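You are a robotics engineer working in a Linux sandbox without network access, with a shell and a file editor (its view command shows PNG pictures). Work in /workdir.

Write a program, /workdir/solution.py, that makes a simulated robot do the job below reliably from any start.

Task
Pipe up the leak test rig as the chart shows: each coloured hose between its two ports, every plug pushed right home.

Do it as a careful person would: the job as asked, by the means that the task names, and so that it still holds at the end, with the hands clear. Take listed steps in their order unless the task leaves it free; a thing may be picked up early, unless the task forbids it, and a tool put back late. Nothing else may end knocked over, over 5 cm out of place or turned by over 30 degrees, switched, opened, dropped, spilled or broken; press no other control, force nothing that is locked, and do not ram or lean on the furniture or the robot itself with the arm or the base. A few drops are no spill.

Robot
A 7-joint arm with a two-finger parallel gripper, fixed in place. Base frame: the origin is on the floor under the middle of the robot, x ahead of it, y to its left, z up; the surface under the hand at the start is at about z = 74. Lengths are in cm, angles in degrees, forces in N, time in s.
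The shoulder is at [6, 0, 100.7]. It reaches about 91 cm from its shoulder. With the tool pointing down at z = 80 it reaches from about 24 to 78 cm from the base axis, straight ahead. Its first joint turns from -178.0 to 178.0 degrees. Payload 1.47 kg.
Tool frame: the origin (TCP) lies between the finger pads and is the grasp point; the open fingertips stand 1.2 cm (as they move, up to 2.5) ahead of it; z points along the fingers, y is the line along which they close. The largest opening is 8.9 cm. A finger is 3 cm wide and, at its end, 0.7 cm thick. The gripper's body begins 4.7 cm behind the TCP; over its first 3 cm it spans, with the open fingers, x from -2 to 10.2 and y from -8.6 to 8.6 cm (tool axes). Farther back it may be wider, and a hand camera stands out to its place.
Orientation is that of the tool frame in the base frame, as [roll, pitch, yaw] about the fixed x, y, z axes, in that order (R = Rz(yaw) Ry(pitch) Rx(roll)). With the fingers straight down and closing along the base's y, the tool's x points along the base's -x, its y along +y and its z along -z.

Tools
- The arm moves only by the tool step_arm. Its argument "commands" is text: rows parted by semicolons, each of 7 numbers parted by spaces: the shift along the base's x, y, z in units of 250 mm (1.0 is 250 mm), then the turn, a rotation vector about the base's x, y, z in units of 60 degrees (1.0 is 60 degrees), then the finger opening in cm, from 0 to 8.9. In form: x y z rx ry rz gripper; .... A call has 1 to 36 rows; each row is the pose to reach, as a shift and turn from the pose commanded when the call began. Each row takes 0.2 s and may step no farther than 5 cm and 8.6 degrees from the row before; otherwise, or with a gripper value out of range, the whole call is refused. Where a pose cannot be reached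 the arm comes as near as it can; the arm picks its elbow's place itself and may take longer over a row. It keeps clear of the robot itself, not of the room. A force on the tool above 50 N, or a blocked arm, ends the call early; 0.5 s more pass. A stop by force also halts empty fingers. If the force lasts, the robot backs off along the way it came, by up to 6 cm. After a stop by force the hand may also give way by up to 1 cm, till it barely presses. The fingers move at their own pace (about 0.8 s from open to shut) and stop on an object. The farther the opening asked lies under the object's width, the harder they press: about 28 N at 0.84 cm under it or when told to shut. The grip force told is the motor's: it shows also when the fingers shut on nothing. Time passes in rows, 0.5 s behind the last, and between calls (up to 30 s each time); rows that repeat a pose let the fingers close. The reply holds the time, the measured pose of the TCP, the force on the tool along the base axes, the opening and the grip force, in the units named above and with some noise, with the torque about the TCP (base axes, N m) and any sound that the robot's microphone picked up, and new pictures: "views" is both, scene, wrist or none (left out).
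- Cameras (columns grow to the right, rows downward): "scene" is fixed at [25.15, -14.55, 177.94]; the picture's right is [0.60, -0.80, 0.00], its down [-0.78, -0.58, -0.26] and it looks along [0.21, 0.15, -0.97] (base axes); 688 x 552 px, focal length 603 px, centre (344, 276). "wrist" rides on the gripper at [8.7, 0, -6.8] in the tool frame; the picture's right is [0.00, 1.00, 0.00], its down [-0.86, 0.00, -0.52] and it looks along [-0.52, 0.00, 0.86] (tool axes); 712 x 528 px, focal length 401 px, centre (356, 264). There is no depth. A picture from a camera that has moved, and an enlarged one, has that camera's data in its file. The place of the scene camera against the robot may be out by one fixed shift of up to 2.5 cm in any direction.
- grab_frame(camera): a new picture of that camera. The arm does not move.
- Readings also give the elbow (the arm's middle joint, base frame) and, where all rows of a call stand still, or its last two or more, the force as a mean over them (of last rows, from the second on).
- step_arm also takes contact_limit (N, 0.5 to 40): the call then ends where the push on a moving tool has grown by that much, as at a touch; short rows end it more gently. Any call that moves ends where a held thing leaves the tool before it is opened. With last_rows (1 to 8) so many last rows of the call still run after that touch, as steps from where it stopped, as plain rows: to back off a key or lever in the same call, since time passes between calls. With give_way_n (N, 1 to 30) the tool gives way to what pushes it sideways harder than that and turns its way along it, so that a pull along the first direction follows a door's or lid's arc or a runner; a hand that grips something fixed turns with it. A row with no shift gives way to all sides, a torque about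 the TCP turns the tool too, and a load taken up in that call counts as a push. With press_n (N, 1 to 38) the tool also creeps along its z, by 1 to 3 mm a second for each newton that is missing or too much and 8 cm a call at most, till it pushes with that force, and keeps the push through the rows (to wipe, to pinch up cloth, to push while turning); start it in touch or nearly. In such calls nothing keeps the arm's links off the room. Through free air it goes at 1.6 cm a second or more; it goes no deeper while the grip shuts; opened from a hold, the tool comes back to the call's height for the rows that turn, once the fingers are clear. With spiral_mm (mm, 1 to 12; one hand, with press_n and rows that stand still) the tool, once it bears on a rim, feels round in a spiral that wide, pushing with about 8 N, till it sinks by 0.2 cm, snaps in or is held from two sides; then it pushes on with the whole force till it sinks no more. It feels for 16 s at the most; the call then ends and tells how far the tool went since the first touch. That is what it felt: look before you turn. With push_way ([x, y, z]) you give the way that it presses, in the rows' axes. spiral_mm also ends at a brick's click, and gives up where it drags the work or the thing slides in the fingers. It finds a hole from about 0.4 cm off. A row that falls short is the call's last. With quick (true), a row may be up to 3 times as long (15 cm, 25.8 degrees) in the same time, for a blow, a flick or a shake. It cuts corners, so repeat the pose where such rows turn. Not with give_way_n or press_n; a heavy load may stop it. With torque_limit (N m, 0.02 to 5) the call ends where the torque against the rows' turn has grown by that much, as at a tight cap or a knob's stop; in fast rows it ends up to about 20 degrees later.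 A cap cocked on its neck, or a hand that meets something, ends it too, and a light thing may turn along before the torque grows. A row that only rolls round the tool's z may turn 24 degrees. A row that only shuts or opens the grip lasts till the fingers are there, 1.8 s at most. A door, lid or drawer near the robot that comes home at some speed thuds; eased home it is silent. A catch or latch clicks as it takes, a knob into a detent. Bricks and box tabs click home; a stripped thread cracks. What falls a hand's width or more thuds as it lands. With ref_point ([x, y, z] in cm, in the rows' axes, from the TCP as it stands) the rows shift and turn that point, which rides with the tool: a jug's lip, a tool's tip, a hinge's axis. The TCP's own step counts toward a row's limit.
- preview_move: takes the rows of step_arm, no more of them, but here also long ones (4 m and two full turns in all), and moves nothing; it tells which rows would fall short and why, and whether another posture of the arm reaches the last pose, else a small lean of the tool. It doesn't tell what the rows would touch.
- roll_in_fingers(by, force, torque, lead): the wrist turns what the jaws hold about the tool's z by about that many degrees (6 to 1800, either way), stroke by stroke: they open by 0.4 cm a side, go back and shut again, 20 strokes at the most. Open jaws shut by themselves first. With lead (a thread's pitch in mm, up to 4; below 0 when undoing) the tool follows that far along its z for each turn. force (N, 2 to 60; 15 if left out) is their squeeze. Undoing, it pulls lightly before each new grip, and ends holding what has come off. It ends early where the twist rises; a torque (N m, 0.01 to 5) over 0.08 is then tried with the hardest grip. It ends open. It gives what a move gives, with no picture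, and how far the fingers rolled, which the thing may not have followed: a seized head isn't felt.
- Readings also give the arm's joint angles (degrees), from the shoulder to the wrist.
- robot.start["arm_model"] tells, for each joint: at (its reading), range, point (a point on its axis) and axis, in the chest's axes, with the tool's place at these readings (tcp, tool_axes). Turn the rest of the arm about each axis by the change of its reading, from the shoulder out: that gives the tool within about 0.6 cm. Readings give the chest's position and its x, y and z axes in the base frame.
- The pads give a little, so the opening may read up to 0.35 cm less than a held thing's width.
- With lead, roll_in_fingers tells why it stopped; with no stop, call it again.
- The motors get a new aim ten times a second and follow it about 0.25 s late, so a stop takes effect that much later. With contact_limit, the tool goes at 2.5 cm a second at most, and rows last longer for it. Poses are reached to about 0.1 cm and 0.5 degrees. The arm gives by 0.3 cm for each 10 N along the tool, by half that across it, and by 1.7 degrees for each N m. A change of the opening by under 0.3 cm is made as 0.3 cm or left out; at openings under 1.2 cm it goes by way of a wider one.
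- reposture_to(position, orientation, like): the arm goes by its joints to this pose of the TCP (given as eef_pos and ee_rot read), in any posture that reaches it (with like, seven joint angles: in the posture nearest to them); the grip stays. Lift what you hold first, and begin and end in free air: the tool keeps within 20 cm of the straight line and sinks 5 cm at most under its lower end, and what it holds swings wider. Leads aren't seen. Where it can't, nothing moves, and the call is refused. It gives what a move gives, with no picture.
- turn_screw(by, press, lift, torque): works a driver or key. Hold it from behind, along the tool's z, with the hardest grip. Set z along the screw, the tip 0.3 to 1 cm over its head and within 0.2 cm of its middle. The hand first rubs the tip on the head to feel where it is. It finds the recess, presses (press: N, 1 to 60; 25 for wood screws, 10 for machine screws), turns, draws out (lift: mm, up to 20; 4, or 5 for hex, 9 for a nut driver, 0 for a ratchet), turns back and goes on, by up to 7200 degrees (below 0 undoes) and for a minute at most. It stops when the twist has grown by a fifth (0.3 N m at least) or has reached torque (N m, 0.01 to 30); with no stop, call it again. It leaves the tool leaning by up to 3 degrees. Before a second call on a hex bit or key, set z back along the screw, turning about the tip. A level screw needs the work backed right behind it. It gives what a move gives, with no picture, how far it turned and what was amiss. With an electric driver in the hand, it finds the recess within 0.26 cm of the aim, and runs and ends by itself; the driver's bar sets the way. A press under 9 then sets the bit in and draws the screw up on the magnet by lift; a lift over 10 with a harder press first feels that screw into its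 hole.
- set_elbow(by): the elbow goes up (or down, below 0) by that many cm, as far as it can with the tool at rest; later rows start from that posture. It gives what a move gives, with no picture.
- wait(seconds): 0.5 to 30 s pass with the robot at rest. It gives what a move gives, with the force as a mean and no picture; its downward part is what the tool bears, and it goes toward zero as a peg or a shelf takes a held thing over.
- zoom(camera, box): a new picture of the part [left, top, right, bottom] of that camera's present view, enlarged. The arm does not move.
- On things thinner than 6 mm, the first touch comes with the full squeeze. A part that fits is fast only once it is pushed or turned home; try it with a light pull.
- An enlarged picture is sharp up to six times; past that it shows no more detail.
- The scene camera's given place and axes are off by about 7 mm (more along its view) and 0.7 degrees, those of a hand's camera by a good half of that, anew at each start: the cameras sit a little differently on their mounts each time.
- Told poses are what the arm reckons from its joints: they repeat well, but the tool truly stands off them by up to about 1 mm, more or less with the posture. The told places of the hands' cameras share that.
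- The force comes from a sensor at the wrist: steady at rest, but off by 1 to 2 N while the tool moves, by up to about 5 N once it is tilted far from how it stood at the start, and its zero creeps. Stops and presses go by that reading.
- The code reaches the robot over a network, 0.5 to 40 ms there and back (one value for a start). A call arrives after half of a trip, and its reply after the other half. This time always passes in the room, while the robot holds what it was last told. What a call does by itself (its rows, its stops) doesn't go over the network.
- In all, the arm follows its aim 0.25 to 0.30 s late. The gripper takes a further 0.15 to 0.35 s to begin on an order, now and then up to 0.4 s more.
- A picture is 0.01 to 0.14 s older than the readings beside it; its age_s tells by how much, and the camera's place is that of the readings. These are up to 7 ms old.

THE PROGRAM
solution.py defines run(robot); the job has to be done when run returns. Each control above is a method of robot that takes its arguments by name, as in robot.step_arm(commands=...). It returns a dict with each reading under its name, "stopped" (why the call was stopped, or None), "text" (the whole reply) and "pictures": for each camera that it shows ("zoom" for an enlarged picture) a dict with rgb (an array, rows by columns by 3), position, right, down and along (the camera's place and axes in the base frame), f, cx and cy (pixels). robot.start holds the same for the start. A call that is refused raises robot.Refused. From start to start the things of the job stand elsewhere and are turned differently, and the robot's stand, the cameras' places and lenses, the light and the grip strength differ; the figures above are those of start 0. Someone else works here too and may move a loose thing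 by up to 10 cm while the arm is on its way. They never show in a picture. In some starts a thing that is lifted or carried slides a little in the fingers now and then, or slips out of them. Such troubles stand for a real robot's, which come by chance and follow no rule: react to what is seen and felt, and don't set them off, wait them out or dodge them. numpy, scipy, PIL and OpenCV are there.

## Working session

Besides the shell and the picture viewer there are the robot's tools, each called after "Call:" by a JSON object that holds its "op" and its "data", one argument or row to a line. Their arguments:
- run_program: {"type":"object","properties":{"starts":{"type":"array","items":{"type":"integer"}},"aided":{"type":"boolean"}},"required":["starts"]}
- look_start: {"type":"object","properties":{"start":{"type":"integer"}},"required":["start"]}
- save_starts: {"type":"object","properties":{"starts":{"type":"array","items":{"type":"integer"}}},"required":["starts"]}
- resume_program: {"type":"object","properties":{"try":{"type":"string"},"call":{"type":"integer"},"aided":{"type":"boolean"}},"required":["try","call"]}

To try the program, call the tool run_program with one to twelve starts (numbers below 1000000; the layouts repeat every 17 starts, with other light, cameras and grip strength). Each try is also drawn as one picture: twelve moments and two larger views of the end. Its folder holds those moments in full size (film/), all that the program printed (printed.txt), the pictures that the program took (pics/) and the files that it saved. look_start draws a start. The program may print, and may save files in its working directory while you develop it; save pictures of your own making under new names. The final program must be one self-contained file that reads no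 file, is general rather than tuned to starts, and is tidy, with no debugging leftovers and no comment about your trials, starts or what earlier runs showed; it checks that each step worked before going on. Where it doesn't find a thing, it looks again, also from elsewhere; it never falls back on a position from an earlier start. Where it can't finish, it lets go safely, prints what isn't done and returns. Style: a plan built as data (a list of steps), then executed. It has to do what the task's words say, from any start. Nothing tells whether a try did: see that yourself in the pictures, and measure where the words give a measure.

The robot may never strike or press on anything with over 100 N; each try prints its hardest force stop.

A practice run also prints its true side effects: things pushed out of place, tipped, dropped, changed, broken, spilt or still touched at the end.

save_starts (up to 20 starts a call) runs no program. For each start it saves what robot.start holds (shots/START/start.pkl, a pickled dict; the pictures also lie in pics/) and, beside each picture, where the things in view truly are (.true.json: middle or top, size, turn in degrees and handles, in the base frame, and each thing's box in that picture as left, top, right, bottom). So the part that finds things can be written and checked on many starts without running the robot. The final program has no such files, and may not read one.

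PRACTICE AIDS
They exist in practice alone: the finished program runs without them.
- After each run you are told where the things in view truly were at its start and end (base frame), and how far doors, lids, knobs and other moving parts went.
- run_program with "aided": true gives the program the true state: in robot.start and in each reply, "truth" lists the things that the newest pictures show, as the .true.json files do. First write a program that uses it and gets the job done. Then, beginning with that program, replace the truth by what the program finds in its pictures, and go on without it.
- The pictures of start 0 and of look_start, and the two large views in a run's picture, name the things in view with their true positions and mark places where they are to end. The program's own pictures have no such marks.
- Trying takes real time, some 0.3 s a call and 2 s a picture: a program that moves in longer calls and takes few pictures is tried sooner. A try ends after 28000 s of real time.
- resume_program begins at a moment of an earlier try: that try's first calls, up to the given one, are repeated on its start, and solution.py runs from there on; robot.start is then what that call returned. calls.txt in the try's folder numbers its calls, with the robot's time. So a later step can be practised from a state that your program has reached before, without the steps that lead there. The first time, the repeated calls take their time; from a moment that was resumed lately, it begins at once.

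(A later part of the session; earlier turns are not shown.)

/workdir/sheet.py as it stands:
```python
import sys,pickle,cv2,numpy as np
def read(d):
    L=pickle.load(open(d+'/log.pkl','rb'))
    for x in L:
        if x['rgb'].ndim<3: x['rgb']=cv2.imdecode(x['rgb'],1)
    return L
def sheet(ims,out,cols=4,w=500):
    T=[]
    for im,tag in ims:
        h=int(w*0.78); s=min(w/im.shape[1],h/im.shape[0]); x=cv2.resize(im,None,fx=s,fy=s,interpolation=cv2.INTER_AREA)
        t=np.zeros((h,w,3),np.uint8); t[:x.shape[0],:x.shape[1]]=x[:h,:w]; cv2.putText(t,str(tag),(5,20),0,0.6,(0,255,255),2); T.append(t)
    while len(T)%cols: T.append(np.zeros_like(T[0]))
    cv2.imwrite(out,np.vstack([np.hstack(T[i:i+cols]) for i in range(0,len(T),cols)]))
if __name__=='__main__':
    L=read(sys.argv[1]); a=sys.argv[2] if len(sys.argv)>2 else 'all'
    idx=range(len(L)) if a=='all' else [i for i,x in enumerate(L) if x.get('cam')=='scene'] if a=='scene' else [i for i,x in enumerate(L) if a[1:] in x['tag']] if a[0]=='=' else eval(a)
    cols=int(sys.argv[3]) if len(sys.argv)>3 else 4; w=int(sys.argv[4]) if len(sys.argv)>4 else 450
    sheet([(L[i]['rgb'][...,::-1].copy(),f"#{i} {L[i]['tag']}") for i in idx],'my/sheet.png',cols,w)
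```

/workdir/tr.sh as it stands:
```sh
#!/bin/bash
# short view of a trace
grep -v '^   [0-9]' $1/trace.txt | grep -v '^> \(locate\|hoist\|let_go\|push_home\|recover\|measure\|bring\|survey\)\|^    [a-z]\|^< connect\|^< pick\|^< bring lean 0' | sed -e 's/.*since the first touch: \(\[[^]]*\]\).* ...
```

```bash
cd /workdir; sed -n 28,40p runs/012_start0/calls.txt | cut -c1-200; grep -n '^   3[0-9] ' runs/012_start0/trace.txt | cut -c1-220; grep -B3 -A1 press_n runs/012_start0/trace.txt | grep -v TEXT | grep 'step_a' | cut -c1-150 | head -40; python3 sheet.py runs/012_start0 =measure 4 400
```

```text
28 44.7 s step_arm
29 52.5 s step_arm
30 55.7 s step_arm
31 58.9 s step_arm
32 58.9 s zoom
33 58.9 s zoom
34 60.6 s step_arm
35 74.9 s step_arm
36 77.0 s step_arm
37 77.0 s zoom
38 78.4 s step_arm
39 84.2 s step_arm
40 85.5 s step_arm
47:   30 step_a 13  55.7 [40.51, 8.68, 114.5] [-180, 36, -90] F [0.2, -0.1, -0.4] op 1.51 q [-6, -24, -3, 118, 35, 92, 81]  
48:   31 step_a 13  58.9 [46.65, 10.77, 86.69] [-180, 36, -90] F [0.0, -0.4, -0.3] op 1.51 q [-2, 2, 2, 137, 48, 53, 56]  
49:   32 pic#11 zoom scene
53:   33 pic#12 zoom wrist
55:   34 step_a 5  60.6 [46.28, 10.69, 83.24] [180, 36, -90] F [0.1, 0.1, -0.1] op 1.51 q [-2, 6, 2, 139, 51, 49, 51]  
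56:   35 step_a 4 {'press_n': 9, 'spiral_mm': 5, 'push_way': [0, 0, -1]} 74.9 [46.73, 10.63, 81.83] [178, 38, -94] F [-0.6, -0.5, 0.7] op 1.48 q [-3, 9, 2, 138, 55, 48, 49] stopped in row 4: it sank and bears again, or i
58:   36 step_a 11 {'contact_limit': 22} 77.0 [46.75, 10.59, 81.82] [178, 38, -94] F [-1.2, -0.7, 1.9] op 1.51 q [-3, 9, 2, 138, 55, 48, 49] stopped in row 8: the force on the tool changed by as much as was asked; the co
60:   37 pic#13 zoom scene
62:   38 step_a 4  78.4 [46.75, 10.64, 87.85] [178, 38, -94] F [-0.2, -0.4, 0.1] op 1.48 q [-3, 0, 1, 137, 49, 55, 58]  
64:   39 step_a 24  84.2 [39.38, 31.34, 77.47] [-180, -54, -15] F [-0.1, 0.1, 1.3] op 1.48 q [44, 23, 19, 135, -89, 58, 152]  
   34 step_a 5  60.6 [46.28, 10.69, 83.24] [180, 36, -90] F [0.1, 0.1, -0.1] op 1.51 q [-2, 6, 2, 139, 51, 49, 51]  
   35 step_a 4 {'press_n': 9, 'spiral_mm': 5, 'push_way': [0, 0, -1]} 74.9 [46.73, 10.63, 81.83] [178, 38, -94] F [-0.6, -0.5, 0.7] op 1.48 q [-3, 9, 
   60 step_a 5  122.9 [46.62, 10.81, 83.1] [-180, 30, -90] F [0.0, -0.1, -0.3] op 1.48 q [52, 8, -49, 138, 52, 48, 54]  
   61 step_a 4 {'press_n': 9, 'spiral_mm': 5, 'push_way': [0, 0, -1]} 140.4 [46.75, 10.61, 81.71] [-179, 32, -89] F [-0.8, 1.4, 2.3] op 1.51 q [47, 11
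   85 step_a 5  171.6 [55.01, 5.96, 83.67] [-180, 42, -110] F [-0.2, -0.1, 0.2] op 1.51 q [16, 16, -24, 128, 69, 52, 51]  
   86 step_a 4 {'press_n': 9, 'spiral_mm': 5, 'push_way': [0, 0, -1]} 189.1 [55.0, 5.48, 82.11] [180, 44, -106] F [-0.3, 3.6, 7.5] op 1.51 q [13, 20, 
   131 step_a 5  259.4 [55.51, 5.9, 83.53] [-180, 36, -90] F [0.2, -0.3, -0.3] op 1.48 q [13, 22, -21, 117, 52, 61, 49]  
   132 step_a 4 {'press_n': 9, 'spiral_mm': 5, 'push_way': [0, 0, -1]} 273.6 [55.38, 5.43, 82.07] [180, 39, -91] F [0.3, -0.2, -0.2] op 1.48 q [10, 24
   158 step_a 5  316.0 [45.53, -2.46, 83.1] [180, 42, -110] F [0.3, -0.3, -0.1] op 1.56 q [-15, 5, -7, 142, 58, 53, 43]  
   159 step_a 4 {'press_n': 9, 'spiral_mm': 5, 'push_way': [0, 0, -1]} 324.2 [45.23, -2.58, 81.92] [178, 43, -109] F [1.1, -0.7, -3.2] op 1.51 q [-16,
   185 step_a 5  371.0 [45.61, -2.14, 83.19] [-180, 30, -90] F [-0.1, -0.5, 0.0] op 1.48 q [-33, 6, 16, 136, 35, 53, 48]  
   186 step_a 4 {'press_n': 9, 'spiral_mm': 5, 'push_way': [0, 0, -1]} 388.5 [45.86, -2.28, 81.78] [178, 33, -91] F [-8.1, 0.3, 7.6] op 1.51 q [-32, 1
   214 step_a 5  439.0 [45.25, -2.7, 83.12] [-180, 30, -90] F [0.0, -0.5, -0.3] op 1.51 q [8, 6, -26, 136, 39, 55, 45]  
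   215 step_a 4 {'press_n': 9, 'spiral_mm': 5, 'push_way': [0, 0, -1]} 448.5 [45.72, -2.62, 81.8] [179, 32, -94] F [-0.5, -1.4, -0.1] op 1.48 q [7, 10
   258 step_a 5  519.2 [55.08, 0.7, 83.61] [180, 30, -90] F [-0.1, -0.3, -0.2] op 1.51 q [26, 24, -40, 116, 50, 64, 47]  
   259 step_a 4 {'press_n': 9, 'spiral_mm': 5, 'push_way': [0, 0, -1]} 530.6 [55.54, 0.55, 82.27] [179, 31, -93] F [-0.5, -0.8, 0.2] op 1.48 q [23, 26
   318 step_a 5  617.2 [54.51, 1.16, 83.69] [180, 36, -110] F [-0.4, -0.6, -0.2] op 1.56 q [104, -32, -112, 132, 12, 31, 87]  
   319 step_a 4 {'press_n': 9, 'spiral_mm': 5, 'push_way': [0, 0, -1]} 624.9 [54.32, 0.89, 82.45] [-178, 37, -112] F [0.6, -0.7, 0.1] op 1.51 q [102, 
   342 step_a 5  667.2 [45.62, 4.79, 83.24] [-180, 30, -90] F [-0.4, -0.5, -0.4] op 1.48 q [2, 3, -8, 140, 42, 49, 52]  
   343 step_a 4 {'press_n': 9, 'spiral_mm': 5, 'push_way': [0, 0, -1]} 684.8 [45.79, 4.69, 81.74] [179, 31, -89] F [-1.9, 1.6, 5.7] op 1.48 q [1, 7, -
   370 step_a 5  728.4 [45.64, 4.68, 83.02] [-180, 30, -90] F [-0.4, -0.6, -0.4] op 1.48 q [-58, 6, 52, 140, 37, 46, 56]  
   371 step_a 4 {'press_n': 9, 'spiral_mm': 5, 'push_way': [0, 0, -1]} 745.9 [45.83, 4.46, 81.63] [179, 31, -89] F [-3.1, 4.1, 3.2] op 1.51 q [-55, 11
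   400 step_a 5  799.4 [45.81, 4.74, 83.21] [180, 30, -90] F [-0.5, -0.6, -0.4] op 1.51 q [-64, 7, 58, 140, 35, 46, 57]  
   401 step_a 4 {'press_n': 9, 'spiral_mm': 5, 'push_way': [0, 0, -1]} 816.9 [45.95, 4.49, 81.76] [178, 34, -90] F [-9.5, 4.0, 8.2] op 1.51 q [-61, 14
```

View /workdir/my/sheet.png

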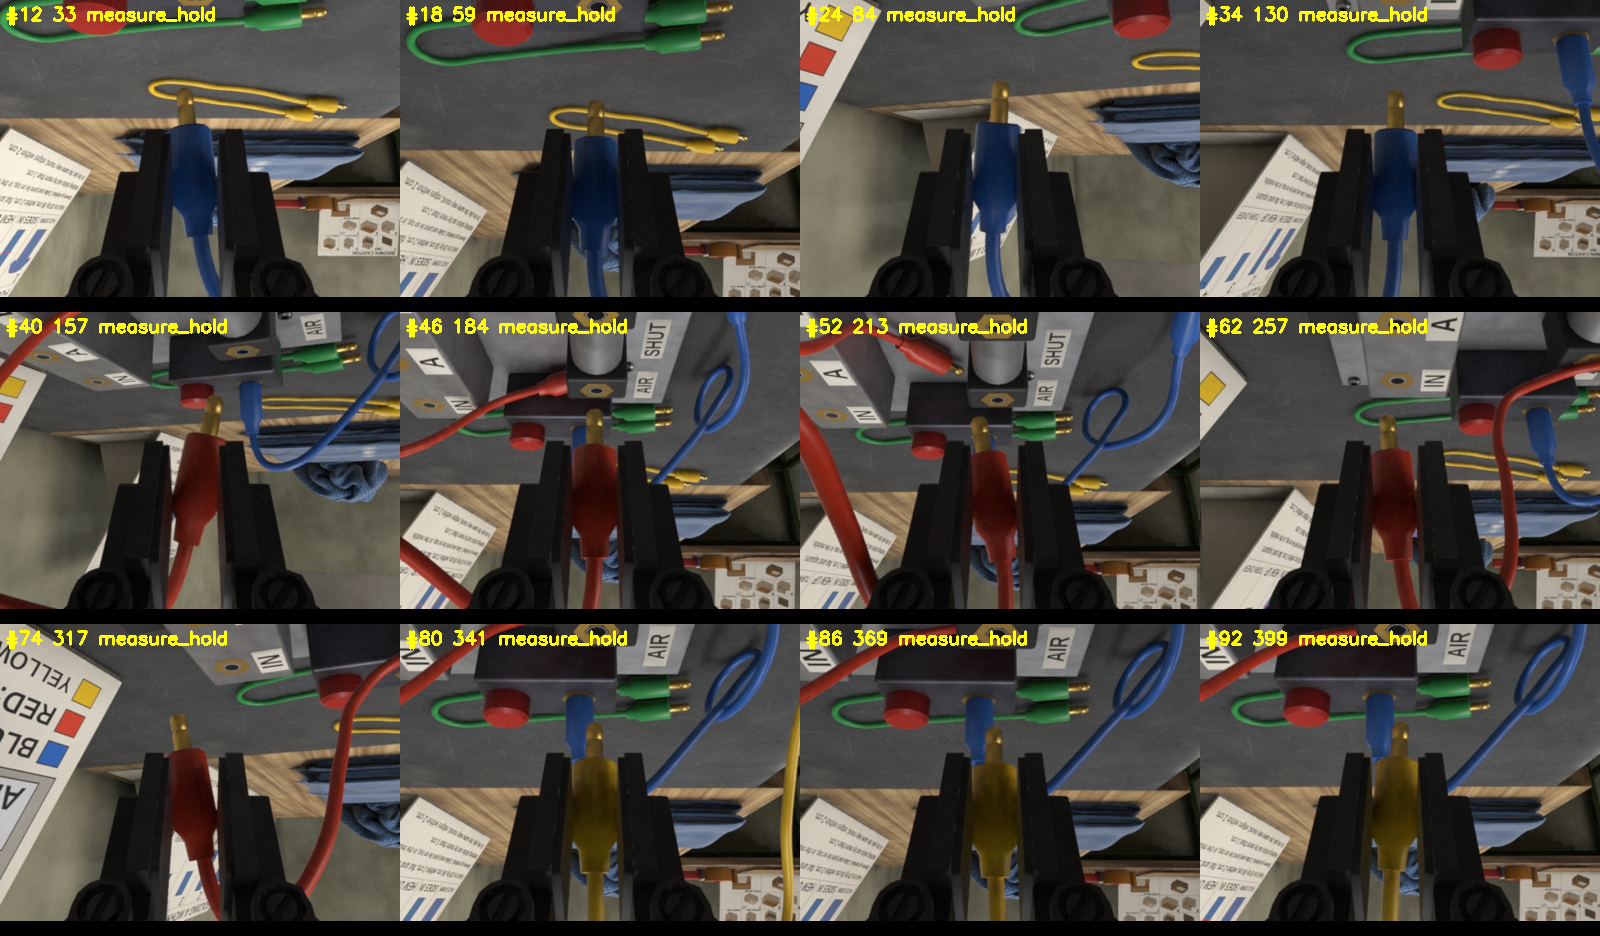

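```bash
cd /workdir; cat > solution.py <<'E'
import numpy as np
def run(robot):
    r=robot.start
    print(r.keys())
    p0=np.array(r['eef_pos'])
    for i in range(20):
        r=robot.step_arm(commands='0 0 -0.006 0 0 0 0; 0 0 -0.006 0 0 0 0; 0 0 -0.006 0 0 0 0')
        print(round(-(i+1)*0.15,2),np.round(np.array(r['eef_pos'])-p0,2),r['ee_rot'],r['wrist_force'],r['moment'],r['opening'],r.get('heard'),r['stopped'])
        if r['wrist_force'][2]>38 or r['stopped']: break
E
```

```text
(no output)
```

Call:
{"op": "resume_program", "data": {
  "try": "012_start0",
  "call": 34
}}

```text
start 0: the program ran to its end; ended at 84 s after 20 calls; force stops 0; side effects: blue hose b is still touched; picture: runs/013_start0/film.png
truly, at the start (base frame, cm): blue air hose middle [39.6, 20.5, 74.5]; blue hose plug middle [30.5, 18.1, 74.7], turned -86.0 degrees; blue hose plug middle [30.8, 13.9, 74.7], turned -86.0 degrees; red air hose middle [41.1, -21.4, 74.3]; red hose plug middle [30.4, -19.5, 74.7], turned -64.0 degrees; red hose plug middle [32.2, -23.2, 74.7], turned -64.0 degrees; yellow air hose middle [44.0, 37.6, 74.3]; yellow hose plug middle [34.8, 43.2, 74.7], turned -110.0 degrees; yellow hose plug middle [33.4, 39.2, 74.7], turned -110.0 degrees; green air hose middle [51.8, 21.7, 74.3]; green hose plug middle [41.1, 22.8, 74.8], turned -85.0 degrees; green hose plug middle [41.5, 18.6, 74.8], turned -85.0 degrees; white air hose middle [43.6, -37.8, 74.3]; white hose plug middle [34.4, -32.3, 74.7], turned -109.0 degrees; white hose plug middle [33.0, -36.3, 74.7], turned -109.0 degrees
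truly, at the end (base frame, cm): blue air hose middle [36.4, 15.2, 83.9]; blue hose plug middle [46.7, 12.6, 79.2], turned 4.0 degrees; red air hose middle [41.1, -21.4, 74.3]; red hose plug middle [30.4, -19.5, 74.7], turned -64.0 degrees; red hose plug middle [32.2, -23.2, 74.7], turned -64.0 degrees; yellow air hose middle [44.0, 37.6, 74.3]; yellow hose plug middle [34.8, 43.2, 74.7], turned -110.0 degrees; yellow hose plug middle [33.4, 39.2, 74.7], turned -110.0 degrees; green air hose middle [51.9, 21.2, 74.4]; green hose plug middle [41.4, 20.5, 74.8], turned -76.0 degrees; green hose plug middle [41.8, 17.5, 74.8], turned -80.0 degrees; white air hose middle [43.6, -37.8, 74.3]; white hose plug middle [34.4, -32.3, 74.7], turned -109.0 degrees; white hose plug middle [33.0, -36.3, 74.7], turned -109.0 degrees; hose chart middle [78.3, -4.2, 87.3], turned -85.0 degrees
dict_keys(['stopped', 'text', 'clock', 'eef_pos', 'ee_rot', 'wrist_force', 'mean force', 'moment', 'opening', 'grip_force', 'joint angles', 'elbow', "joints allow a turn about the tool's z of", 'chest position', 'chest axes', 'pictures', 'arm_model'])
-0.15 [ 0.01 -0.02 -0.08] [179.8, 35.7, -90.1] [0.2, -0.4, -0.4] [0.07, -0.01, 0.03] 1.51 None None
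-0.3 [-0.01 -0.03 -0.21] [179.8, 35.7, -90.1] [0.2, -0.1, -0.2] [0.03, -0.01, 0.02] 1.51 None None
-0.45 [ 0.01 -0.03 -0.37] [179.8, 35.7, -90.1] [0.2, -0.1, -0.2] [0.01, -0.02, 0.02] 1.51 None None
-0.6 [ 0.07 -0.05 -0.59] [179.8, 35.7, -90.1] [0.4, -0.5, 0.5] [0.0, -0.02, 0.02] 1.51 None None
-0.75 [ 0.08 -0.06 -0.64] [179.8, 35.8, -90.1] [0.1, -0.3, 1.9] [0.07, -0.01, 0.03] 1.51 None None
-0.9 [ 0.07 -0.07 -0.69] [179.8, 35.9, -90.0] [-0.6, -0.2, 3.9] [0.12, -0.01, 0.03] 1.51 None None
-1.05 [ 0.06 -0.06 -0.76] [179.8, 36.0, -89.9] [-1.3, -0.1, 6.3] [0.15, 0.03, 0.05] 1.51 None None
-1.2 [ 0.08 -0.06 -0.82] [179.9, 36.0, -89.9] [-1.2, -1.0, 8.3] [0.17, 0.04, 0.07] 1.51 None None
-1.35 [ 0.17 -0.04 -1.08] [180.0, 35.9, -90.0] [1.0, -1.1, 5.3] [0.17, -0.05, -0.01] 1.51 None None
-1.5 [ 0.17 -0.05 -1.08] [-179.9, 36.0, -89.9] [0.0, -0.2, 8.6] [0.21, 0.0, 0.02] 1.51 None None
-1.65 [ 0.18 -0.05 -1.09] [-179.9, 36.1, -89.8] [-1.0, -0.1, 10.9] [0.25, -0.01, 0.02] 1.51 None None
-1.8 [ 0.25 -0.1  -1.21] [-179.8, 36.2, -89.8] [-0.8, -0.1, 12.3] [0.28, -0.03, 0.02] 1.51 None None
-1.95 [ 0.27 -0.08 -1.28] [-179.8, 36.2, -89.8] [-0.8, -1.2, 13.2] [0.27, -0.01, 0.03] 1.51 None None
-2.1 [ 0.3  -0.09 -1.34] [-179.6, 36.3, -89.7] [-0.6, -0.2, 14.8] [0.34, -0.04, 0.01] 1.48 None None
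-2.25 [ 0.31 -0.11 -1.4 ] [-179.6, 36.5, -89.6] [-1.7, -0.4, 17.7] [0.39, 0.01, 0.04] 1.48 None None
-2.4 [ 0.28 -0.12 -1.68] [-179.7, 36.3, -89.8] [1.9, 0.0, 10.4] [0.3, -0.23, -0.12] 1.48 snap None
-2.55 [ 0.3  -0.12 -1.78] [-179.7, 36.4, -89.8] [-0.3, -0.5, 14.8] [0.36, -0.02, 0.0] 1.48 None None
-2.7 [ 0.33 -0.14 -1.8 ] [-179.7, 36.6, -89.7] [-1.4, -0.6, 18.8] [0.46, 0.02, 0.03] 1.48 None None
-2.85 [ 0.38 -0.14 -1.83] [-179.5, 36.6, -89.6] [-1.5, -1.4, 20.6] [0.48, 0.02, 0.06] 1.48 None None
-3.0 [ 0.4  -0.15 -1.84] [-179.5, 36.7, -89.5] [-3.0, -1.6, 23.2] [0.51, 0.01, 0.05] 1.48 None None
```

```bash
cd /workdir; for s in 8 10 13; do echo == $s; ./tr.sh runs/012_start$s 175 | grep -v 'sank\|^> put_down\|did not snap\|^ \[\|bring lean' | sed -e 's/ err\[[^]]*\]//g' | head -48; done
```

```text
== 8
< survey [47.87 44.85 73.99] -45.0 mount[0.33 -0.16 0.13][0.38 -0.03 -0.17]
> connect blue AIR IN 
 blue [-22.3 -4.2 0.7] az-86 dip-0 s1.00 yaw1 tilt90/90 | blue [-26.5 -4.5 0.7] az-85 dip0 s1.00 yaw-0 tilt90/90
  pick angle90 roll10 skew0 op2.3 cost1.9 [-22.3 -4.2 0.7]
 blue [-24.3 -23.1 0.8] az-98 dip0 s1.00 yaw-0 tilt90/90 | blue [-34.3 -19.3 0.8] az-148 dip1 s1.00 yaw-0 tilt89/90
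  pick angle30 roll0 skew0 op3.0 cost4.5 [-24.3 -23.1 0.8]
 blue [-5.3 -19.2 0.9] az147 dip0 s1.00 yaw-0 tilt90/90 | blue [-3.0 -16.2 0.9] az154 dip2 s1.00 yaw-0 tilt88/90
  pick angle30 roll10 skew0 op3.0 cost4.8 [-5.3 -19.2 0.9]
 blue [-23.8 -22.2 0.9] az-110 dip1 s1.00 yaw1 tilt89/90 | blue [-26.6 -20.6 0.9] az-98 dip1 s1.00 yaw-0 tilt89/90
  pick angle36 roll0 skew0 op3.0 cost2.3 [-26.6 -20.6 0.9]
> connect blue IN AIR 
 blue [-27.0 -10.2 0.8] az119 dip1 s1.00 yaw-1 tilt89/90
  pick angle75 roll-10 skew0 op3.0 cost0.6 [-27.0 -10.2 0.8]
 blue [-6.2 -18.6 1.1] az31 dip21 s0.95 yaw-175 tilt69/72
  pick angle30 roll0 skew0 op3.0 cost1.6 [-6.2 -18.6 1.1]
 blue [-4.2 -19.5 0.4] az22 dip3 s0.94 yaw-168 tilt87/86
  pick angle36 roll0 skew0 op3.0 cost4.2 [-4.2 -19.5 0.4]
 blue [-4.7 -19.4 1.0] az25 dip14 s0.99 yaw-21 tilt76/79
  pick angle30 roll-10 skew0 op3.0 cost2.9 [-4.7 -19.4 1.0]
! connect blue is not in IN
> connect red OPEN A 
 red [25.4 -6.5 0.9] az-81 dip0 s0.97 yaw180 tilt90/90 | red [23.0 -5.7 1.1] az-105 dip-7 s0.90 yaw-176 tilt83/97
  pick angle75 roll0 skew0 op3.0 cost3.4 [25.4 -6.5 0.9]
! pick something is under the fingers
 red [25.5 -6.5 0.7] az-82 dip-0 s0.96 yaw-180 tilt90/90 | red [23.1 -5.6 0.8] az-105 dip-8 s0.92 yaw-176 tilt82/97
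  pick angle90 roll0 skew0 op3.0 cost4.0 [25.5 -6.5 0.7]
! pick something is under the fingers
 red [25.5 -6.2 0.8] az-82 dip-1 s0.94 yaw180 tilt89/90 | red [23.1 -5.4 0.9] az-106 dip-7 s0.91 yaw-177 tilt83/97
  pick angle75 roll10 skew12 op3.0 cost4.1 [25.5 -6.2 0.8]
! pick something is under the fingers
! connect red is not in OPEN
> connect red A OPEN 
 red [25.4 -6.1 0.8] az-83 dip1 s0.87 yaw180 tilt89/90 | red [23.3 -5.3 1.2] az-110 dip7 s0.75 yaw178 tilt83/97
  pick angle75 roll-10 skew12 op3.0 cost5.4 [25.4 -6.1 0.8]
! pick something is under the fingers
 red [25.4 -5.9 0.5] az-83 dip-0 s0.90 yaw-180 tilt90/90 | red [23.2 -5.2 0.7] az-106 dip-7 s0.89 yaw-176 tilt83/97
  pick angle90 roll0 skew22 op3.0 cost6.0 [25.4 -5.9 0.5]
! pick something is under the fingers
 red [25.6 -5.8 1.0] az-83 dip0 s0.88 yaw180 tilt90/90 | red [23.3 -5.1 1.1] az-106 dip-7 s0.85 yaw-177 tilt83/97
  pick angle90 roll10 skew12 op3.0 cost5.7 [25.6 -5.8 1.0]
! pick something is under the fingers
! connect red is not in A
> connect yellow SHUT B 
 yellow [-43.3 -7.9 0.9] az-110 dip2 s1.00 yaw-0 tilt88/87 | yellow [-38.3 -9.0 1.3] az-107 dip0 s1.00 yaw-0 tilt90/89
  pick angle90 roll0 skew0 op3.0 cost1.3 [-38.3 -9.0 1.3]
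 yellow [-38.5 -16.7 1.1] az-129 dip9 s1.00 yaw1 tilt81/81 | yellow [-46.2 -5.7 1.0] az-162 dip3 s1.00 yaw-0 tilt87/87
  pick angle30 roll0 skew0 op3.0 cost0.6 [-38.5 -16.7 1.1]
 yellow [-18.5 -20.8 0.9] az54 dip6 s1.00 yaw-1 tilt84/84 | yellow [-10.1 -21.0 0.8] az68 dip-1 s1.00 yaw-0 tilt89/90
== 10
< survey [44.26 41.24 73.96] -45.0 mount[-0.06 -0.05 -0.02][0.23 0.26 0.04]
> connect blue AIR IN 
 blue [-17.0 -26.0 0.9] az-79 dip-0 s1.00 yaw0 tilt90/90 | blue [-12.8 -25.2 0.9] az-79 dip0 s1.00 yaw0 tilt90/90
  pick angle36 roll10 skew0 op3.0 cost1.6 [-12.8 -25.2 0.9]
 blue [-8.4 -19.7 1.0] az166 dip1 s1.00 yaw-0 tilt89/90 | blue [-10.9 -16.6 1.1] az-164 dip6 s1.00 yaw-1 tilt84/85
  pick angle36 roll0 skew0 op3.0 cost0.6 [-8.4 -19.7 1.0]
> connect blue IN AIR 
 blue [-3.4 -15.9 1.0] az8 dip12 s0.96 yaw13 tilt78/79
  pick angle42 roll0 skew0 op3.0 cost6.7 [-3.4 -15.9 1.0]
 blue [-15.3 -28.8 1.7] az-106 dip33 s0.75 yaw-53 tilt57/58
  pick angle30 roll0 skew0 op3.0 cost1.0 [-15.3 -28.8 1.7]
! pick the plug is no longer where it was seen
 blue [-15.6 -27.2 1.1] az-98 dip19 s0.99 yaw-101 tilt71/72
  pick angle30 roll0 skew-12 op3.0 cost1.1 [-15.6 -27.2 1.1]
! connect blue is not in IN
> connect red OPEN A 
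 red [17.9 -19.4 0.8] az-77 dip1 s1.00 yaw0 tilt89/90 | red [13.8 -20.5 0.9] az-79 dip3 s1.00 yaw1 tilt87/87
  pick angle90 roll10 skew0 op3.0 cost1.3 [17.9 -19.4 0.8]
 red [15.0 -22.6 1.0] az-102 dip-2 s1.00 yaw2 tilt88/93 | red [27.4 -22.7 1.2] az-69 dip-15 s1.00 yaw6 tilt75/103
  pick angle42 roll0 skew0 op3.0 cost2.2 [27.4 -22.7 1.2]
 red [0.4 -18.6 1.1] az179 dip-3 s1.00 yaw5 tilt87/95 | red [9.1 -15.9 2.5] az109 dip-23 s0.99 yaw17 tilt67/107
  pick angle36 roll0 skew0 op3.0 cost3.2 [0.4 -18.6 1.1]
 red [5.9 -22.4 1.4] az149 dip27 s0.89 yaw16 tilt63/71 | red [0.4 -7.3 2.1] az84 dip42 s0.75 yaw173 tilt48/60
  pick angle30 roll10 skew0 op3.0 cost1.8 [5.9 -22.4 1.4]
! pick something is under the fingers
! connect red is not in OPEN
> connect red A OPEN 
 red [7.7 -22.1 1.6] az114 dip34 s0.90 yaw4 tilt56/56 | red [0.5 -7.4 2.2] az91 dip30 s0.79 yaw-178 tilt60/60
  pick angle60 roll10 skew0 op3.0 cost5.3 [0.5 -7.4 2.2]
! pick something is under the fingers
 red [7.7 -22.1 1.6] az114 dip34 s0.95 yaw4 tilt56/56 | red [0.5 -7.4 2.2] az92 dip31 s0.81 yaw-177 tilt59/60
  pick angle60 roll0 skew-12 op3.0 cost6.2 [0.5 -7.4 2.2]
 red [-15.7 -17.2 1.1] az108 dip16 s1.00 yaw-102 tilt74/75 | red [-11.3 -20.9 0.9] az128 dip1 s0.90 yaw0 tilt89/90
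  pick angle42 roll0 skew-22 op3.0 cost6.2 [-15.7 -17.2 1.1]
! pick something is under the fingers
   REFUSED reposture_to it found no way there; nothing moved
   REFUSED reposture_to it found no way there; nothing moved
   REFUSED reposture_to it found no way there; nothing moved
! locate the arm cannot get there
! connect red is not in A
> connect yellow SHUT B 
 yellow [-39.2 -19.8 0.9] az-76 dip-0 s1.00 yaw0 tilt90/90 | yellow [-43.2 -20.8 0.9] az-76 dip-0 s1.00 yaw0 tilt90/90
  pick angle42 roll10 skew-22 op3.0 cost5.9 [-39.2 -19.8 0.9]
 yellow [-30.2 -16.8 0.9] az92 dip0 s1.00 yaw-0 tilt90/90
  pick angle30 roll-10 skew0 op3.0 cost0.3 [-30.2 -16.8 0.9]
 yellow [2.2 -21.2 0.9] az-158 dip0 s1.00 yaw0 tilt90/90 | yellow [5.3 -23.8 1.0] az155 dip3 s1.00 yaw-1 tilt87/90
  pick angle30 roll0 skew0 op3.0 cost0.1 [5.3 -23.8 1.0]
> connect yellow B SHUT 
== 13
< survey [47.83 44.68 73.99] -45.0 mount[-0.28 -0.04 -0.32][-0.05 -0.06 -0.12]
> connect blue AIR IN 
 blue [-25.0 -15.9 0.9] az-124 dip1 s1.00 yaw1 tilt89/90 | blue [-21.5 -18.3 0.9] az-124 dip1 s1.00 yaw1 tilt89/90
  pick angle42 roll10 skew-22 op3.0 cost7.4 [-21.5 -18.3 0.9]
 blue [-13.1 -17.5 0.8] az38 dip1 s1.00 yaw0 tilt89/90 | blue [-23.9 -14.1 0.9] az59 dip-0 s1.00 yaw-0 tilt90/90
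  pick angle30 roll-10 skew0 op3.0 cost0.3 [-23.9 -14.1 0.9]
 blue [-22.9 -18.2 0.9] az180 dip1 s1.00 yaw-0 tilt89/90 | blue [-23.0 -22.0 0.9] az170 dip1 s1.00 yaw0 tilt89/90
  pick angle30 roll0 skew0 op3.0 cost4.5 [-22.9 -18.2 0.9]
! connect blue is not in AIR
> connect blue IN AIR 
 blue [-14.5 -19.7 0.9] az157 dip1 s1.00 yaw-1 tilt89/90 | blue [-10.9 -27.4 0.9] az-166 dip1 s1.00 yaw0 tilt89/90
  pick angle30 roll10 skew12 op3.0 cost3.5 [-10.9 -27.4 0.9]
 blue [-22.7 -21.4 1.0] az-111 dip7 s1.00 yaw174 tilt83/83
  pick angle30 roll20 skew0 op3.0 cost0.6 [-22.7 -21.4 1.0]
 blue [-5.5 -19.9 0.9] az165 dip1 s1.00 yaw180 tilt89/90 | blue [-8.5 -21.8 1.2] az164 dip-10 s1.00 yaw-177 tilt80/101
  pick angle30 roll10 skew12 op3.0 cost2.1 [-5.5 -19.9 0.9]
! connect blue is not in IN
> connect red OPEN A 
 red [22.0 -10.2 0.9] az-122 dip1 s1.00 yaw-0 tilt89/90 | red [26.4 -12.3 0.9] az-119 dip4 s1.00 yaw-0 tilt86/87
  pick angle75 roll10 skew0 op3.0 cost0.4 [26.4 -12.3 0.9]
! pick the plug slipped out
 red [25.5 -12.5 0.9] az-122 dip3 s1.00 yaw0 tilt87/87 | red [21.9 -10.3 0.9] az-121 dip1 s1.00 yaw0 tilt89/90
  pick angle90 roll10 skew0 op2.3 cost1.8 [25.5 -12.5 0.9]
 red [30.5 -22.7 0.9] az-81 dip3 s1.00 yaw1 tilt87/88 | red [39.1 -10.5 0.8] az7 dip2 s1.00 yaw1 tilt88/90
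  pick angle36 roll0 skew0 op3.0 cost0.8 [30.5 -22.7 0.9]
 red [-5.5 -19.4 1.3] az123 dip-3 s0.91 yaw-174 tilt87/95 | red [-3.1 -21.8 1.9] az-163 dip-18 s0.90 yaw-116 tilt72/108
  pick angle42 roll0 skew0 op3.0 cost2.4 [-3.1 -21.8 1.9]
! connect red is not in OPEN
> connect red A OPEN 
 red [7.2 -18.7 1.1] az66 dip-10 s1.00 yaw-172 tilt80/101 | red [-2.2 -5.8 2.2] az66 dip30 s0.82 yaw-178 tilt60/63
  pick angle30 roll0 skew0 op3.0 cost8.1 [-2.2 -5.8 2.2]
! pick something is under the fingers
 red [7.2 -18.7 1.1] az66 dip-13 s1.00 yaw-172 tilt77/101
  pick angle90 roll10 skew0 op3.0 cost0.9 [7.2 -18.7 1.1]
 red [6.2 -16.9 1.1] az57 dip-10 s1.00 yaw-172 tilt80/101
  pick angle36 roll0 skew-22 op3.0 cost6.4 [6.2 -16.9 1.1]
 red [-11.1 -20.6 1.0] az23 dip-1 s1.00 yaw-178 tilt89/94
  pick angle30 roll10 skew0 op3.0 cost0.9 [-11.1 -20.6 1.0]
! bring the plug slipped out
! connect red is not in A
> connect yellow SHUT B 
 yellow [-34.2 -22.7 0.9] az-92 dip-0 s1.00 yaw-0 tilt90/90 | yellow [-30.8 -22.8 1.0] az-94 dip-0 s0.99 yaw0 tilt90/90
  pick angle30 roll0 skew0 op3.0 cost0.8 [-30.8 -22.8 1.0]
> connect yellow B SHUT 
 yellow [-5.2 -19.2 1.2] az3 dip20 s0.82 yaw22 tilt70/71
  pick angle36 roll45 skew0 op3.0 cost3.4 [-5.2 -19.2 1.2]
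! pick something is under the fingers
 yellow [-4.7 -17.9 1.2] az6 dip9 s0.75 yaw23 tilt81/72
```

```bash
cd /workdir; grep -n -B9 'something is under' runs/012_start8/trace.txt | head -24 | cut -c1-250; python3 - <<'E'
import sheet
L=sheet.read('runs/012_start8')
idx=[i for i,x in enumerate(L) if 'FAIL pick' in x['tag']][:2]
ii=[j for i in idx for j in (i-3,i-2,i-1,i)]
sheet.sheet([(L[i]['rgb'][...,::-1].copy(),f"#{i} {L[i]['tag']}") for i in ii],'my/sheet.png',4,450)
E
```

```text
333-   221 pic#52 grab_frame wrist
334-< locate red [25.4 -6.5 0.9] az-81 dip0 s0.97 err[0.01 0.10 0.24] yaw180 tilt90/90 | red [23.0 -5.7 1.1] az-105 dip-7 s0.90 err[0.01 0.08 0.23] yaw-176 tilt83/97
335-> pick angle75 roll0 skew0 op3.0 cost3.4 [25.4 -6.5 0.9]
336-   222 repost 1  424.2 [61.81, 23.05, 99.01] [-180, -15, -126] F [-0.2, -0.6, 0.4] op 8.88 q [28, 43, -4, 50, -4, 100, 150]  
337-   223 step_a 1  426.0 [61.81, 23.05, 99.02] [180, -15, -126] F [-0.1, -0.6, 0.5] op 3.0 q [28, 43, -4, 50, -4, 100, 150]  
338-   224 step_a 5  427.7 [61.67, 23.03, 83.0] [180, -15, -126] F [0.0, -0.5, 0.4] op 3.0 q [26, 45, -2, 73, -6, 75, 153]  
339-   225 pic#53 grab_frame wrist
340-   226 step_a 1  429.4 [61.78, 23.0, 79.14] [-180, -15, -126] F [0.3, -0.3, 0.3] op 3.0 q [27, 48, -2, 74, -6, 71, 154]  
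341-   227 step_a 6 {'contact_limit': 6} 430.7 [61.77, 23.03, 78.39] [-180, -15, -126] F [-0.2, -1.0, 0.9] op 3.0 q [27, 49, -2, 73, -6, 71, 154] stopped in row 4: the force on the tool changed by as much as was asked; the commanded pose now lies on 
342:! pick something is under the fingers
--
355-< locate red [25.5 -6.5 0.7] az-82 dip-0 s0.96 err[-0.07 -0.06 -0.16] yaw-180 tilt90/90 | red [23.1 -5.6 0.8] az-105 dip-8 s0.92 err[-0.05 -0.06 -0.12] yaw-176 tilt82/97
356-> pick angle90 roll0 skew0 op3.0 cost4.0 [25.5 -6.5 0.7]
357-   237 repost 1  449.0 [62.99, 17.55, 108.39] [-159, 7, -6] F [0.1, -0.4, 0.2] op 8.85 q [8, 25, 1, 67, 21, 89, 15]  
358-   238 repost 1  452.3 [61.56, 22.53, 98.52] [180, 0, -127] F [0.2, -0.5, 0.5] op 8.85 q [24, 26, -3, 80, 1, 75, 148]  
359-   239 step_a 1  453.9 [61.57, 22.53, 98.52] [180, 0, -127] F [0.3, -0.5, 0.5] op 3.0 q [24, 26, -3, 80, 1, 75, 148]  
360-   240 step_a 5  455.4 [61.5, 22.47, 82.41] [-180, 0, -127] F [0.1, 0.0, 0.2] op 3.0 q [23, 34, -1, 94, 0, 52, 149]  
361-   241 pic#57 grab_frame wrist
362-   242 step_a 1  457.2 [61.62, 22.72, 78.75] [180, -4, -126] F [0.1, -0.5, 0.4] op 3.0 q [24, 40, -2, 91, -1, 53, 150]  
363-   243 step_a 6 {'contact_limit': 6} 458.5 [61.71, 22.75, 78.12] [180, -3, -126] F [-0.3, -0.8, 1.2] op 3.0 q [24, 40, -2, 91, -1, 52, 149] stopped in row 4: the force on the tool changed by as much as was asked; the commanded pose now lies on th
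364:! pick something is under the fingers
--
377-< locate red [25.5 -6.2 0.8] az-82 dip-1 s0.94 err[-0.04 0.04 0.01] yaw180 tilt89/90 | red [23.1 -5.4 0.9] az-106 dip-7 s0.91 err[-0.10 -0.01 0.02] yaw-177 tilt83/97
378-> pick angle75 roll10 skew12 op3.0 cost4.1 [25.5 -6.2 0.8]
```

View /workdir/my/sheet.png

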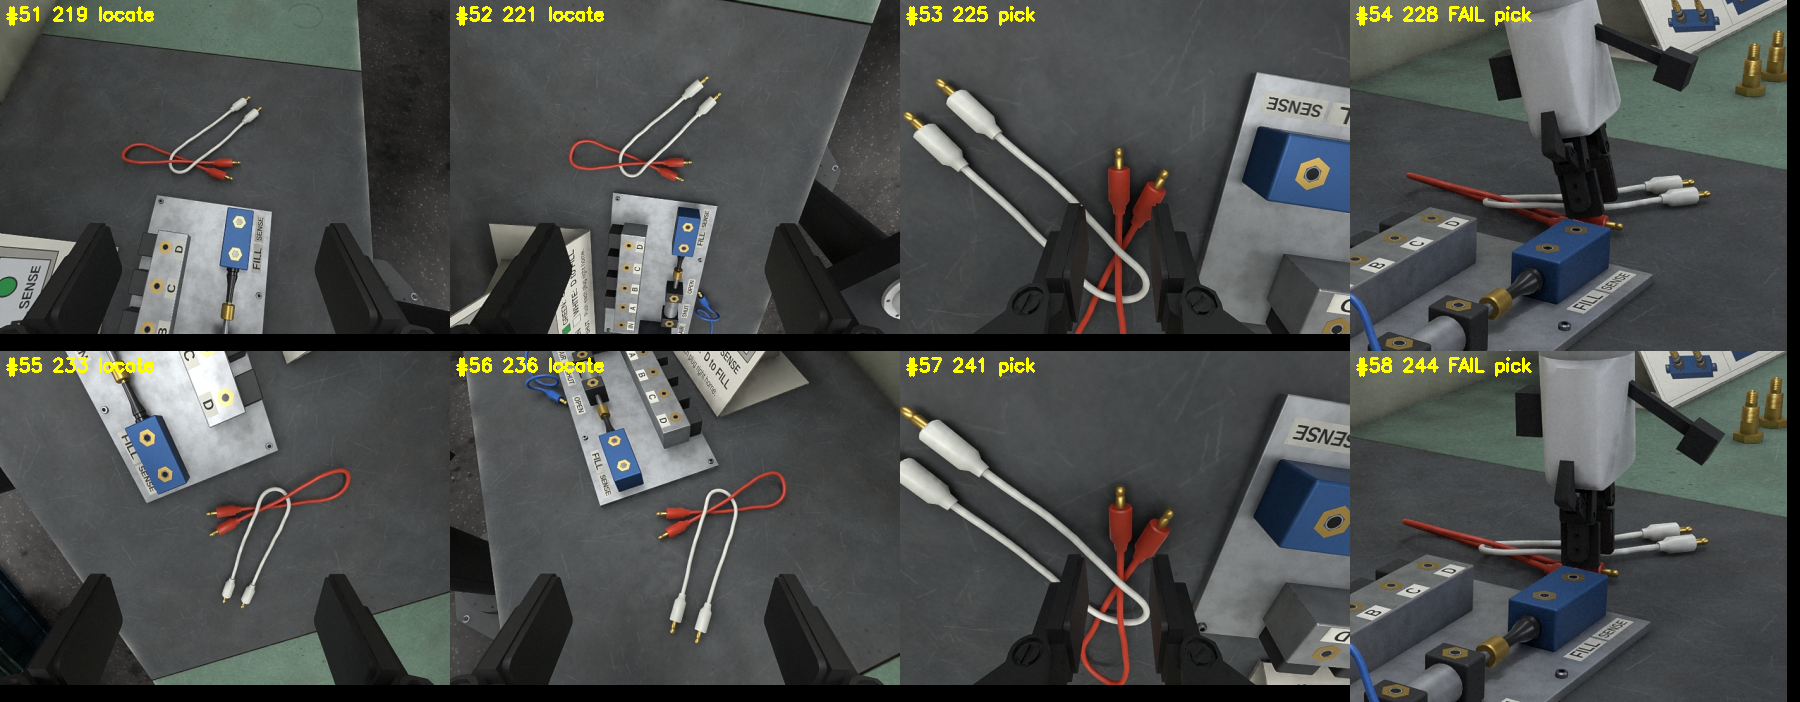

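```bash
cd /workdir; for s in 0 8 10 13; do echo == $s; grep -h -B3 'slipped out\|did not shut' runs/012_start$s/trace.txt | grep -v 'pic#' | sed -e 's/ q \[[^]]*\]//' | cut -c1-230; done; grep -h 'force on the tool\|stopped' runs/012_start10/trace.txt | grep -v 'as much as was asked\|sank' | cut -c1-260
```

```text
== 0
   105 step_a 1  219.6 [34.72, 15.24, 80.28] [-163, -8, 132] F [-0.5, -0.4, -0.2] op 3.0  
   106 step_a 6 {'contact_limit': 6} 221.3 [34.61, 14.36, 78.38] [-163, -8, 132] F [-0.2, -0.2, -0.4] op 3.0  
   107 step_a 1  222.9 [34.6, 14.36, 78.39] [-164, -8, 132] F [0.0, -0.2, 0.0] op 0.0 stopped in row 1: the held thing left the tool; the commanded pose is now the measured one {'stopped in row 1': 'the held thing left the tool; t
! pick the fingers did not shut on the plug alone
--
   235 step_a 5 {'contact_limit': 6} 481.9 [33.62, -6.34, 76.97] [163, -54, -167] F [-1.3, -0.6, 3.9] op 3.0  
   236 step_a 1  483.3 [33.62, -6.36, 76.85] [163, -54, -167] F [0.0, -0.4, 0.4] op 1.48  
   237 step_a 4  484.6 [33.63, -7.68, 84.71] [163, -54, -167] F [-0.2, -0.4, 0.2] op 0.0 stopped in row 4: the held thing left the tool; the commanded pose is now the measured one {'stopped in row 4': 'the held thing left the tool
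! pick the plug slipped out
== 8
== 10
== 13
   188 step_a 6 {'contact_limit': 6} 406.1 [58.61, 17.95, 77.04] [-170, -11, -167] F [-0.6, -0.3, 1.0] op 3.04  
   189 step_a 1  407.5 [58.61, 17.95, 77.03] [-170, -11, -167] F [-0.1, -0.2, -0.1] op 1.48  
   190 step_a 4  408.9 [58.01, 19.29, 84.95] [-170, -11, -167] F [-0.4, -0.1, 0.2] op 0.0 stopped in row 4: the held thing left the tool; the commanded pose is now the measured one {'stopped in row 4': 'the held thing left the too
! pick the plug slipped out
--
< pick held [-0.66 -0.00 2.88] ang29.9 y-0.000 s0.00
> bring red A None 
   335 step_a 29  675.4 [24.26, 38.58, 95.19] [-159, -60, -39] F [-0.4, -0.1, 0.1] op 0.0 stopped in row 6: the held thing left the tool; the commanded pose is now the measured one {'stopped in row 6': 'the held thing left the too
! bring the plug slipped out
--
   387 step_a 1  774.7 [30.02, 36.22, 79.38] [-167, -41, -54] F [-0.3, -0.1, 0.3] op 3.0  
   388 step_a 5 {'contact_limit': 6} 776.3 [30.09, 36.49, 77.54] [-167, -41, -54] F [0.1, -0.9, 2.9] op 3.0  
   389 step_a 1  777.9 [30.08, 36.5, 77.66] [-166, -41, -54] F [0.6, -0.3, 5.3] op 0.92  
! pick the fingers did not shut on the plug alone
   32 step_a 11 {'contact_limit': 22} 73.0 [29.37, 44.06, 81.12] [-180, 39, -41] F [1.0, 1.0, 0.7] op 1.47 q [70, 24, -23, 120, 60, 58, 46] stopped in row 8: the force on the tool passed its limit at 50 N (the readings are from after the stop); the commanded p
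   240 step_a 7  447.0 [40.04, 35.71, 80.46] [-171, -1, 41] F [0.7, 1.2, -0.2] op 2.69 q [38, 18, 6, 125, 12, 37, -7] stopped in row 2: the force on the tool passed its limit at 50 N (the readings are from after the stop); the commanded pose is now the measure
```

```bash
cd /workdir; grep -h -B4 -A1 'passed its limit' runs/012_start10/trace.txt | grep -v 'pic#\|TEXT' | sed -e 's/ q \[[^]]*\]//' | cut -c1-420; ls runs/012_start10; grep -i -o 'force[^|]*' runs/012_start10/printed.txt | head
```

```text
< measure_hold held [-0.67 0.00 2.87] ang36.1 y0.002 s0.99 err[-0.03 0.04 0.08] yaw-19 tilt1/3 prior err[-0.01 0.02 -0.10] yaw-10 tilt0/3
   30 step_a 5  53.3 [29.11, 43.83, 82.98] [180, 36, -45] F [0.9, 0.8, -0.3] op 1.47  
   31 step_a 4 {'press_n': 9, 'spiral_mm': 5, 'push_way': [0, 0, -1]} 70.9 [29.26, 44.05, 81.5] [-180, 38, -41] F [0.7, -1.1, 9.1] op 1.47  {'the tool went since the first touch': [0.09, 0.13, -0.65]}
   32 step_a 11 {'contact_limit': 22} 73.0 [29.37, 44.06, 81.12] [-180, 39, -41] F [1.0, 1.0, 0.7] op 1.47 stopped in row 8: the force on the tool passed its limit at 50 N (the readings are from after the stop); the commanded pose is now the measured one {'stops so far': '1, the hardest at 50 N', 'stopped in row 8': 'the force on the tool passed its limit at 50 N (the readings are from after the stop); the commanded 
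! push_home the plug did not snap in
--
> recover red None 
> let_go 
   239 step_a 1  446.1 [40.15, 35.85, 79.72] [-171, -2, 41] F [1.7, 5.0, -2.6] op 2.72  {'stops so far': '1, the hardest at 50 N'}
   240 step_a 7  447.0 [40.04, 35.71, 80.46] [-171, -1, 41] F [0.7, 1.2, -0.2] op 2.69 stopped in row 2: the force on the tool passed its limit at 50 N (the readings are from after the stop); the commanded pose is now the measured one {'stops so far': '2, the hardest at 50 N', 'stopped in row 2': 'the force on the tool passed its limit at 50 N (the readings are from after the stop); the commanded pose is now the meas
   241 step_a 1  448.6 [40.04, 35.76, 80.26] [-171, -2, 41] F [-0.3, -0.5, -0.1] op 8.83  {'stops so far': '2, the hardest at 50 N'}
calls.txt
film
film.png
log.pkl
pics
printed.txt
rig.pkl
solution.py
trace.txt
```

```bash
cd /workdir; grep -h -A8 '^   32 step' runs/012_start10/trace.txt | grep -v 'TEXT' | sed -e 's/ q \[[^]]*\]//' | cut -c1-200 | tail -7; for s in 0 8 10 13; do grep -h -B3 "contact_limit': 22" runs/012_start$s/trace.txt | grep step_a | python3 -c "
import sys,re
L=sys.stdin.read().splitlines()
for i in range(0,len(L)-2,3):
    P=[[float(x) for x in re.search(r'\d \[([^]]*)\] \[([^]]*)\] F \[([^]]*)\]',l).group(k).split(',')] for l in L[i:i+3] for k in (1,2,3)]
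    print(L[i].split()[0],'d1 %.2f d2 %.2f'%(P[0][2]-P[3][2]-.4,P[0][2]-P[6][2]-.4),'F1',P[5],'F2',P[8],'SNAP' if 'snap' in L[i+2]+L[i+1] else '', 'stop' if 'stopped' in L[i+2] else '')
"; done | head -50
```

```text
   33 pic#11 zoom scene
> recover blue None 
   34 step_a 4  74.4 [29.35, 44.04, 87.13] [-180, 39, -41] F [1.0, 0.6, 0.1] op 1.47  {'stops so far': '1, the hardest at 50 N'}
> put_down None 
   35 step_a 30  81.1 [25.19, 32.2, 77.78] [-180, -54, 135] F [1.8, 0.7, 0.0] op 1.47  {'stops so far': '1, the hardest at 50 N'}
   36 step_a 2 {'contact_limit': 4} 82.1 [25.2, 32.18, 77.03] [-180, -54, 135] F [1.5, 0.9, 0.7] op 1.47  {'stops so far': '1, the hardest at 50 N'}
> let_go 
34 d1 1.01 d2 1.02 F1 [-0.6, -0.5, 0.7] F2 [-1.2, -0.7, 1.9]  stop
60 d1 0.99 d2 1.58 F1 [-0.8, 1.4, 2.3] F2 [-1.3, 0.0, 2.0] SNAP stop
85 d1 1.16 d2 1.26 F1 [-0.3, 3.6, 7.5] F2 [-1.5, 0.1, 0.5]  stop
131 d1 1.06 d2 1.14 F1 [0.3, -0.2, -0.2] F2 [0.5, -0.6, 2.1]  stop
158 d1 0.78 d2 0.96 F1 [1.1, -0.7, -3.2] F2 [-1.3, 0.3, 2.0]  stop
185 d1 1.01 d2 1.81 F1 [-8.1, 0.3, 7.6] F2 [-14.5, -0.6, 26.1]  
214 d1 0.92 d2 0.97 F1 [-0.5, -1.4, -0.1] F2 [0.2, -1.9, 0.8]  stop
258 d1 0.94 d2 1.00 F1 [-0.5, -0.8, 0.2] F2 [-1.6, -0.2, 1.2]  stop
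318 d1 0.84 d2 1.61 F1 [0.6, -0.7, 0.1] F2 [-0.9, -0.6, 18.0] SNAP 
342 d1 1.10 d2 1.29 F1 [-1.9, 1.6, 5.7] F2 [-1.0, 1.0, 1.5]  stop
370 d1 0.99 d2 1.11 F1 [-3.1, 4.1, 3.2] F2 [-3.7, 1.5, 3.2]  stop
400 d1 1.05 d2 1.99 F1 [-9.5, 4.0, 8.2] F2 [-16.4, -1.4, 25.5]  
49 d1 1.13 d2 1.13 F1 [0.1, -0.9, 0.0] F2 [-1.0, -1.5, 1.1]  stop
75 d1 1.05 d2 1.51 F1 [-5.0, -8.4, 12.8] F2 [-8.8, -15.7, 32.2]  
103 d1 1.13 d2 1.71 F1 [1.2, 3.6, 2.6] F2 [0.6, 1.8, 0.0] SNAP stop
152 d1 1.04 d2 1.44 F1 [-5.9, -5.6, 11.0] F2 [-11.1, -14.1, 28.5]  
179 d1 0.69 d2 1.01 F1 [5.4, -0.2, 6.3] F2 [0.0, -2.0, 1.6]  stop
208 d1 0.76 d2 1.34 F1 [-0.2, -1.1, 0.6] F2 [-3.8, -0.8, 13.7]  
344 d1 1.09 d2 1.74 F1 [-4.5, -9.1, 12.2] F2 [-8.7, -15.6, 27.6]  
373 d1 1.09 d2 1.28 F1 [-7.2, -0.9, 9.3] F2 [-1.4, -3.7, 2.2]  stop
405 d1 1.12 d2 1.62 F1 [0.2, -0.7, 0.3] F2 [-3.2, -4.6, 17.5] SNAP 
475 d1 1.07 d2 1.20 F1 [0.2, -1.5, -0.2] F2 [-1.3, -1.2, 1.4]  stop
30 d1 1.08 d2 1.46 F1 [0.7, -1.1, 9.1] F2 [1.0, 1.0, 0.7]  stop
57 d1 0.92 d2 1.56 F1 [1.1, 0.5, 0.4] F2 [1.0, 0.6, 0.8] SNAP stop
83 d1 0.97 d2 1.06 F1 [1.5, 1.0, 1.1] F2 [0.5, -1.2, 2.8]  stop
123 d1 0.92 d2 1.49 F1 [0.7, 0.2, 0.1] F2 [-4.6, 0.7, 15.1]  
170 d1 1.09 d2 1.10 F1 [4.4, -0.9, 3.1] F2 [1.1, -0.3, 0.9]  stop
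200 d1 1.08 d2 1.91 F1 [-6.2, 3.2, 7.7] F2 [-8.3, -4.1, 24.8]  
299 d1 0.57 d2 1.00 F1 [1.0, 0.1, 1.3] F2 [-0.8, -2.0, 21.2]  
327 d1 1.12 d2 1.93 F1 [-3.1, 4.8, 10.8] F2 [-5.1, 1.0, 23.7]  
357 d1 0.99 d2 1.58 F1 [0.1, 0.3, 0.8] F2 [-0.3, 0.8, 0.8] SNAP stop
383 d1 0.95 d2 1.02 F1 [0.7, 0.1, -0.3] F2 [-0.8, 0.0, 0.8]  stop
412 d1 1.09 d2 1.58 F1 [-0.2, -1.7, 9.3] F2 [0.0, 0.5, 0.4] SNAP stop
32 d1 0.62 d2 1.13 F1 [0.2, 0.3, 1.2] F2 [-3.4, -3.5, 19.7]  
58 d1 1.16 d2 1.84 F1 [-4.3, 1.6, 11.4] F2 [-6.3, -4.3, 27.5]  
85 d1 1.13 d2 1.57 F1 [-10.3, -6.5, 11.2] F2 [-2.3, -3.2, 4.3]  stop
112 d1 1.14 d2 1.54 F1 [-1.4, 6.9, 6.2] F2 [-4.8, -0.5, 24.9]  
140 d1 1.21 d2 1.52 F1 [-2.3, 5.9, 6.6] F2 [-0.5, -0.2, 0.3]  stop
167 d1 1.06 d2 1.19 F1 [0.2, 0.3, 0.2] F2 [-1.2, -1.2, 1.6]  stop
229 d1 0.99 d2 1.35 F1 [-1.5, -2.6, 10.0] F2 [-0.4, -2.1, 1.4]  stop
256 d1 0.73 d2 0.86 F1 [0.1, 0.2, 1.2] F2 [-0.4, -1.2, 4.1]  stop
313 d1 0.88 d2 1.20 F1 [-0.1, 0.4, 0.2] F2 [-4.3, -4.3, 18.2]  
357 d1 1.13 d2 1.78 F1 [-3.5, 1.8, 8.8] F2 [-7.7, -5.2, 26.5] SNAP 
```

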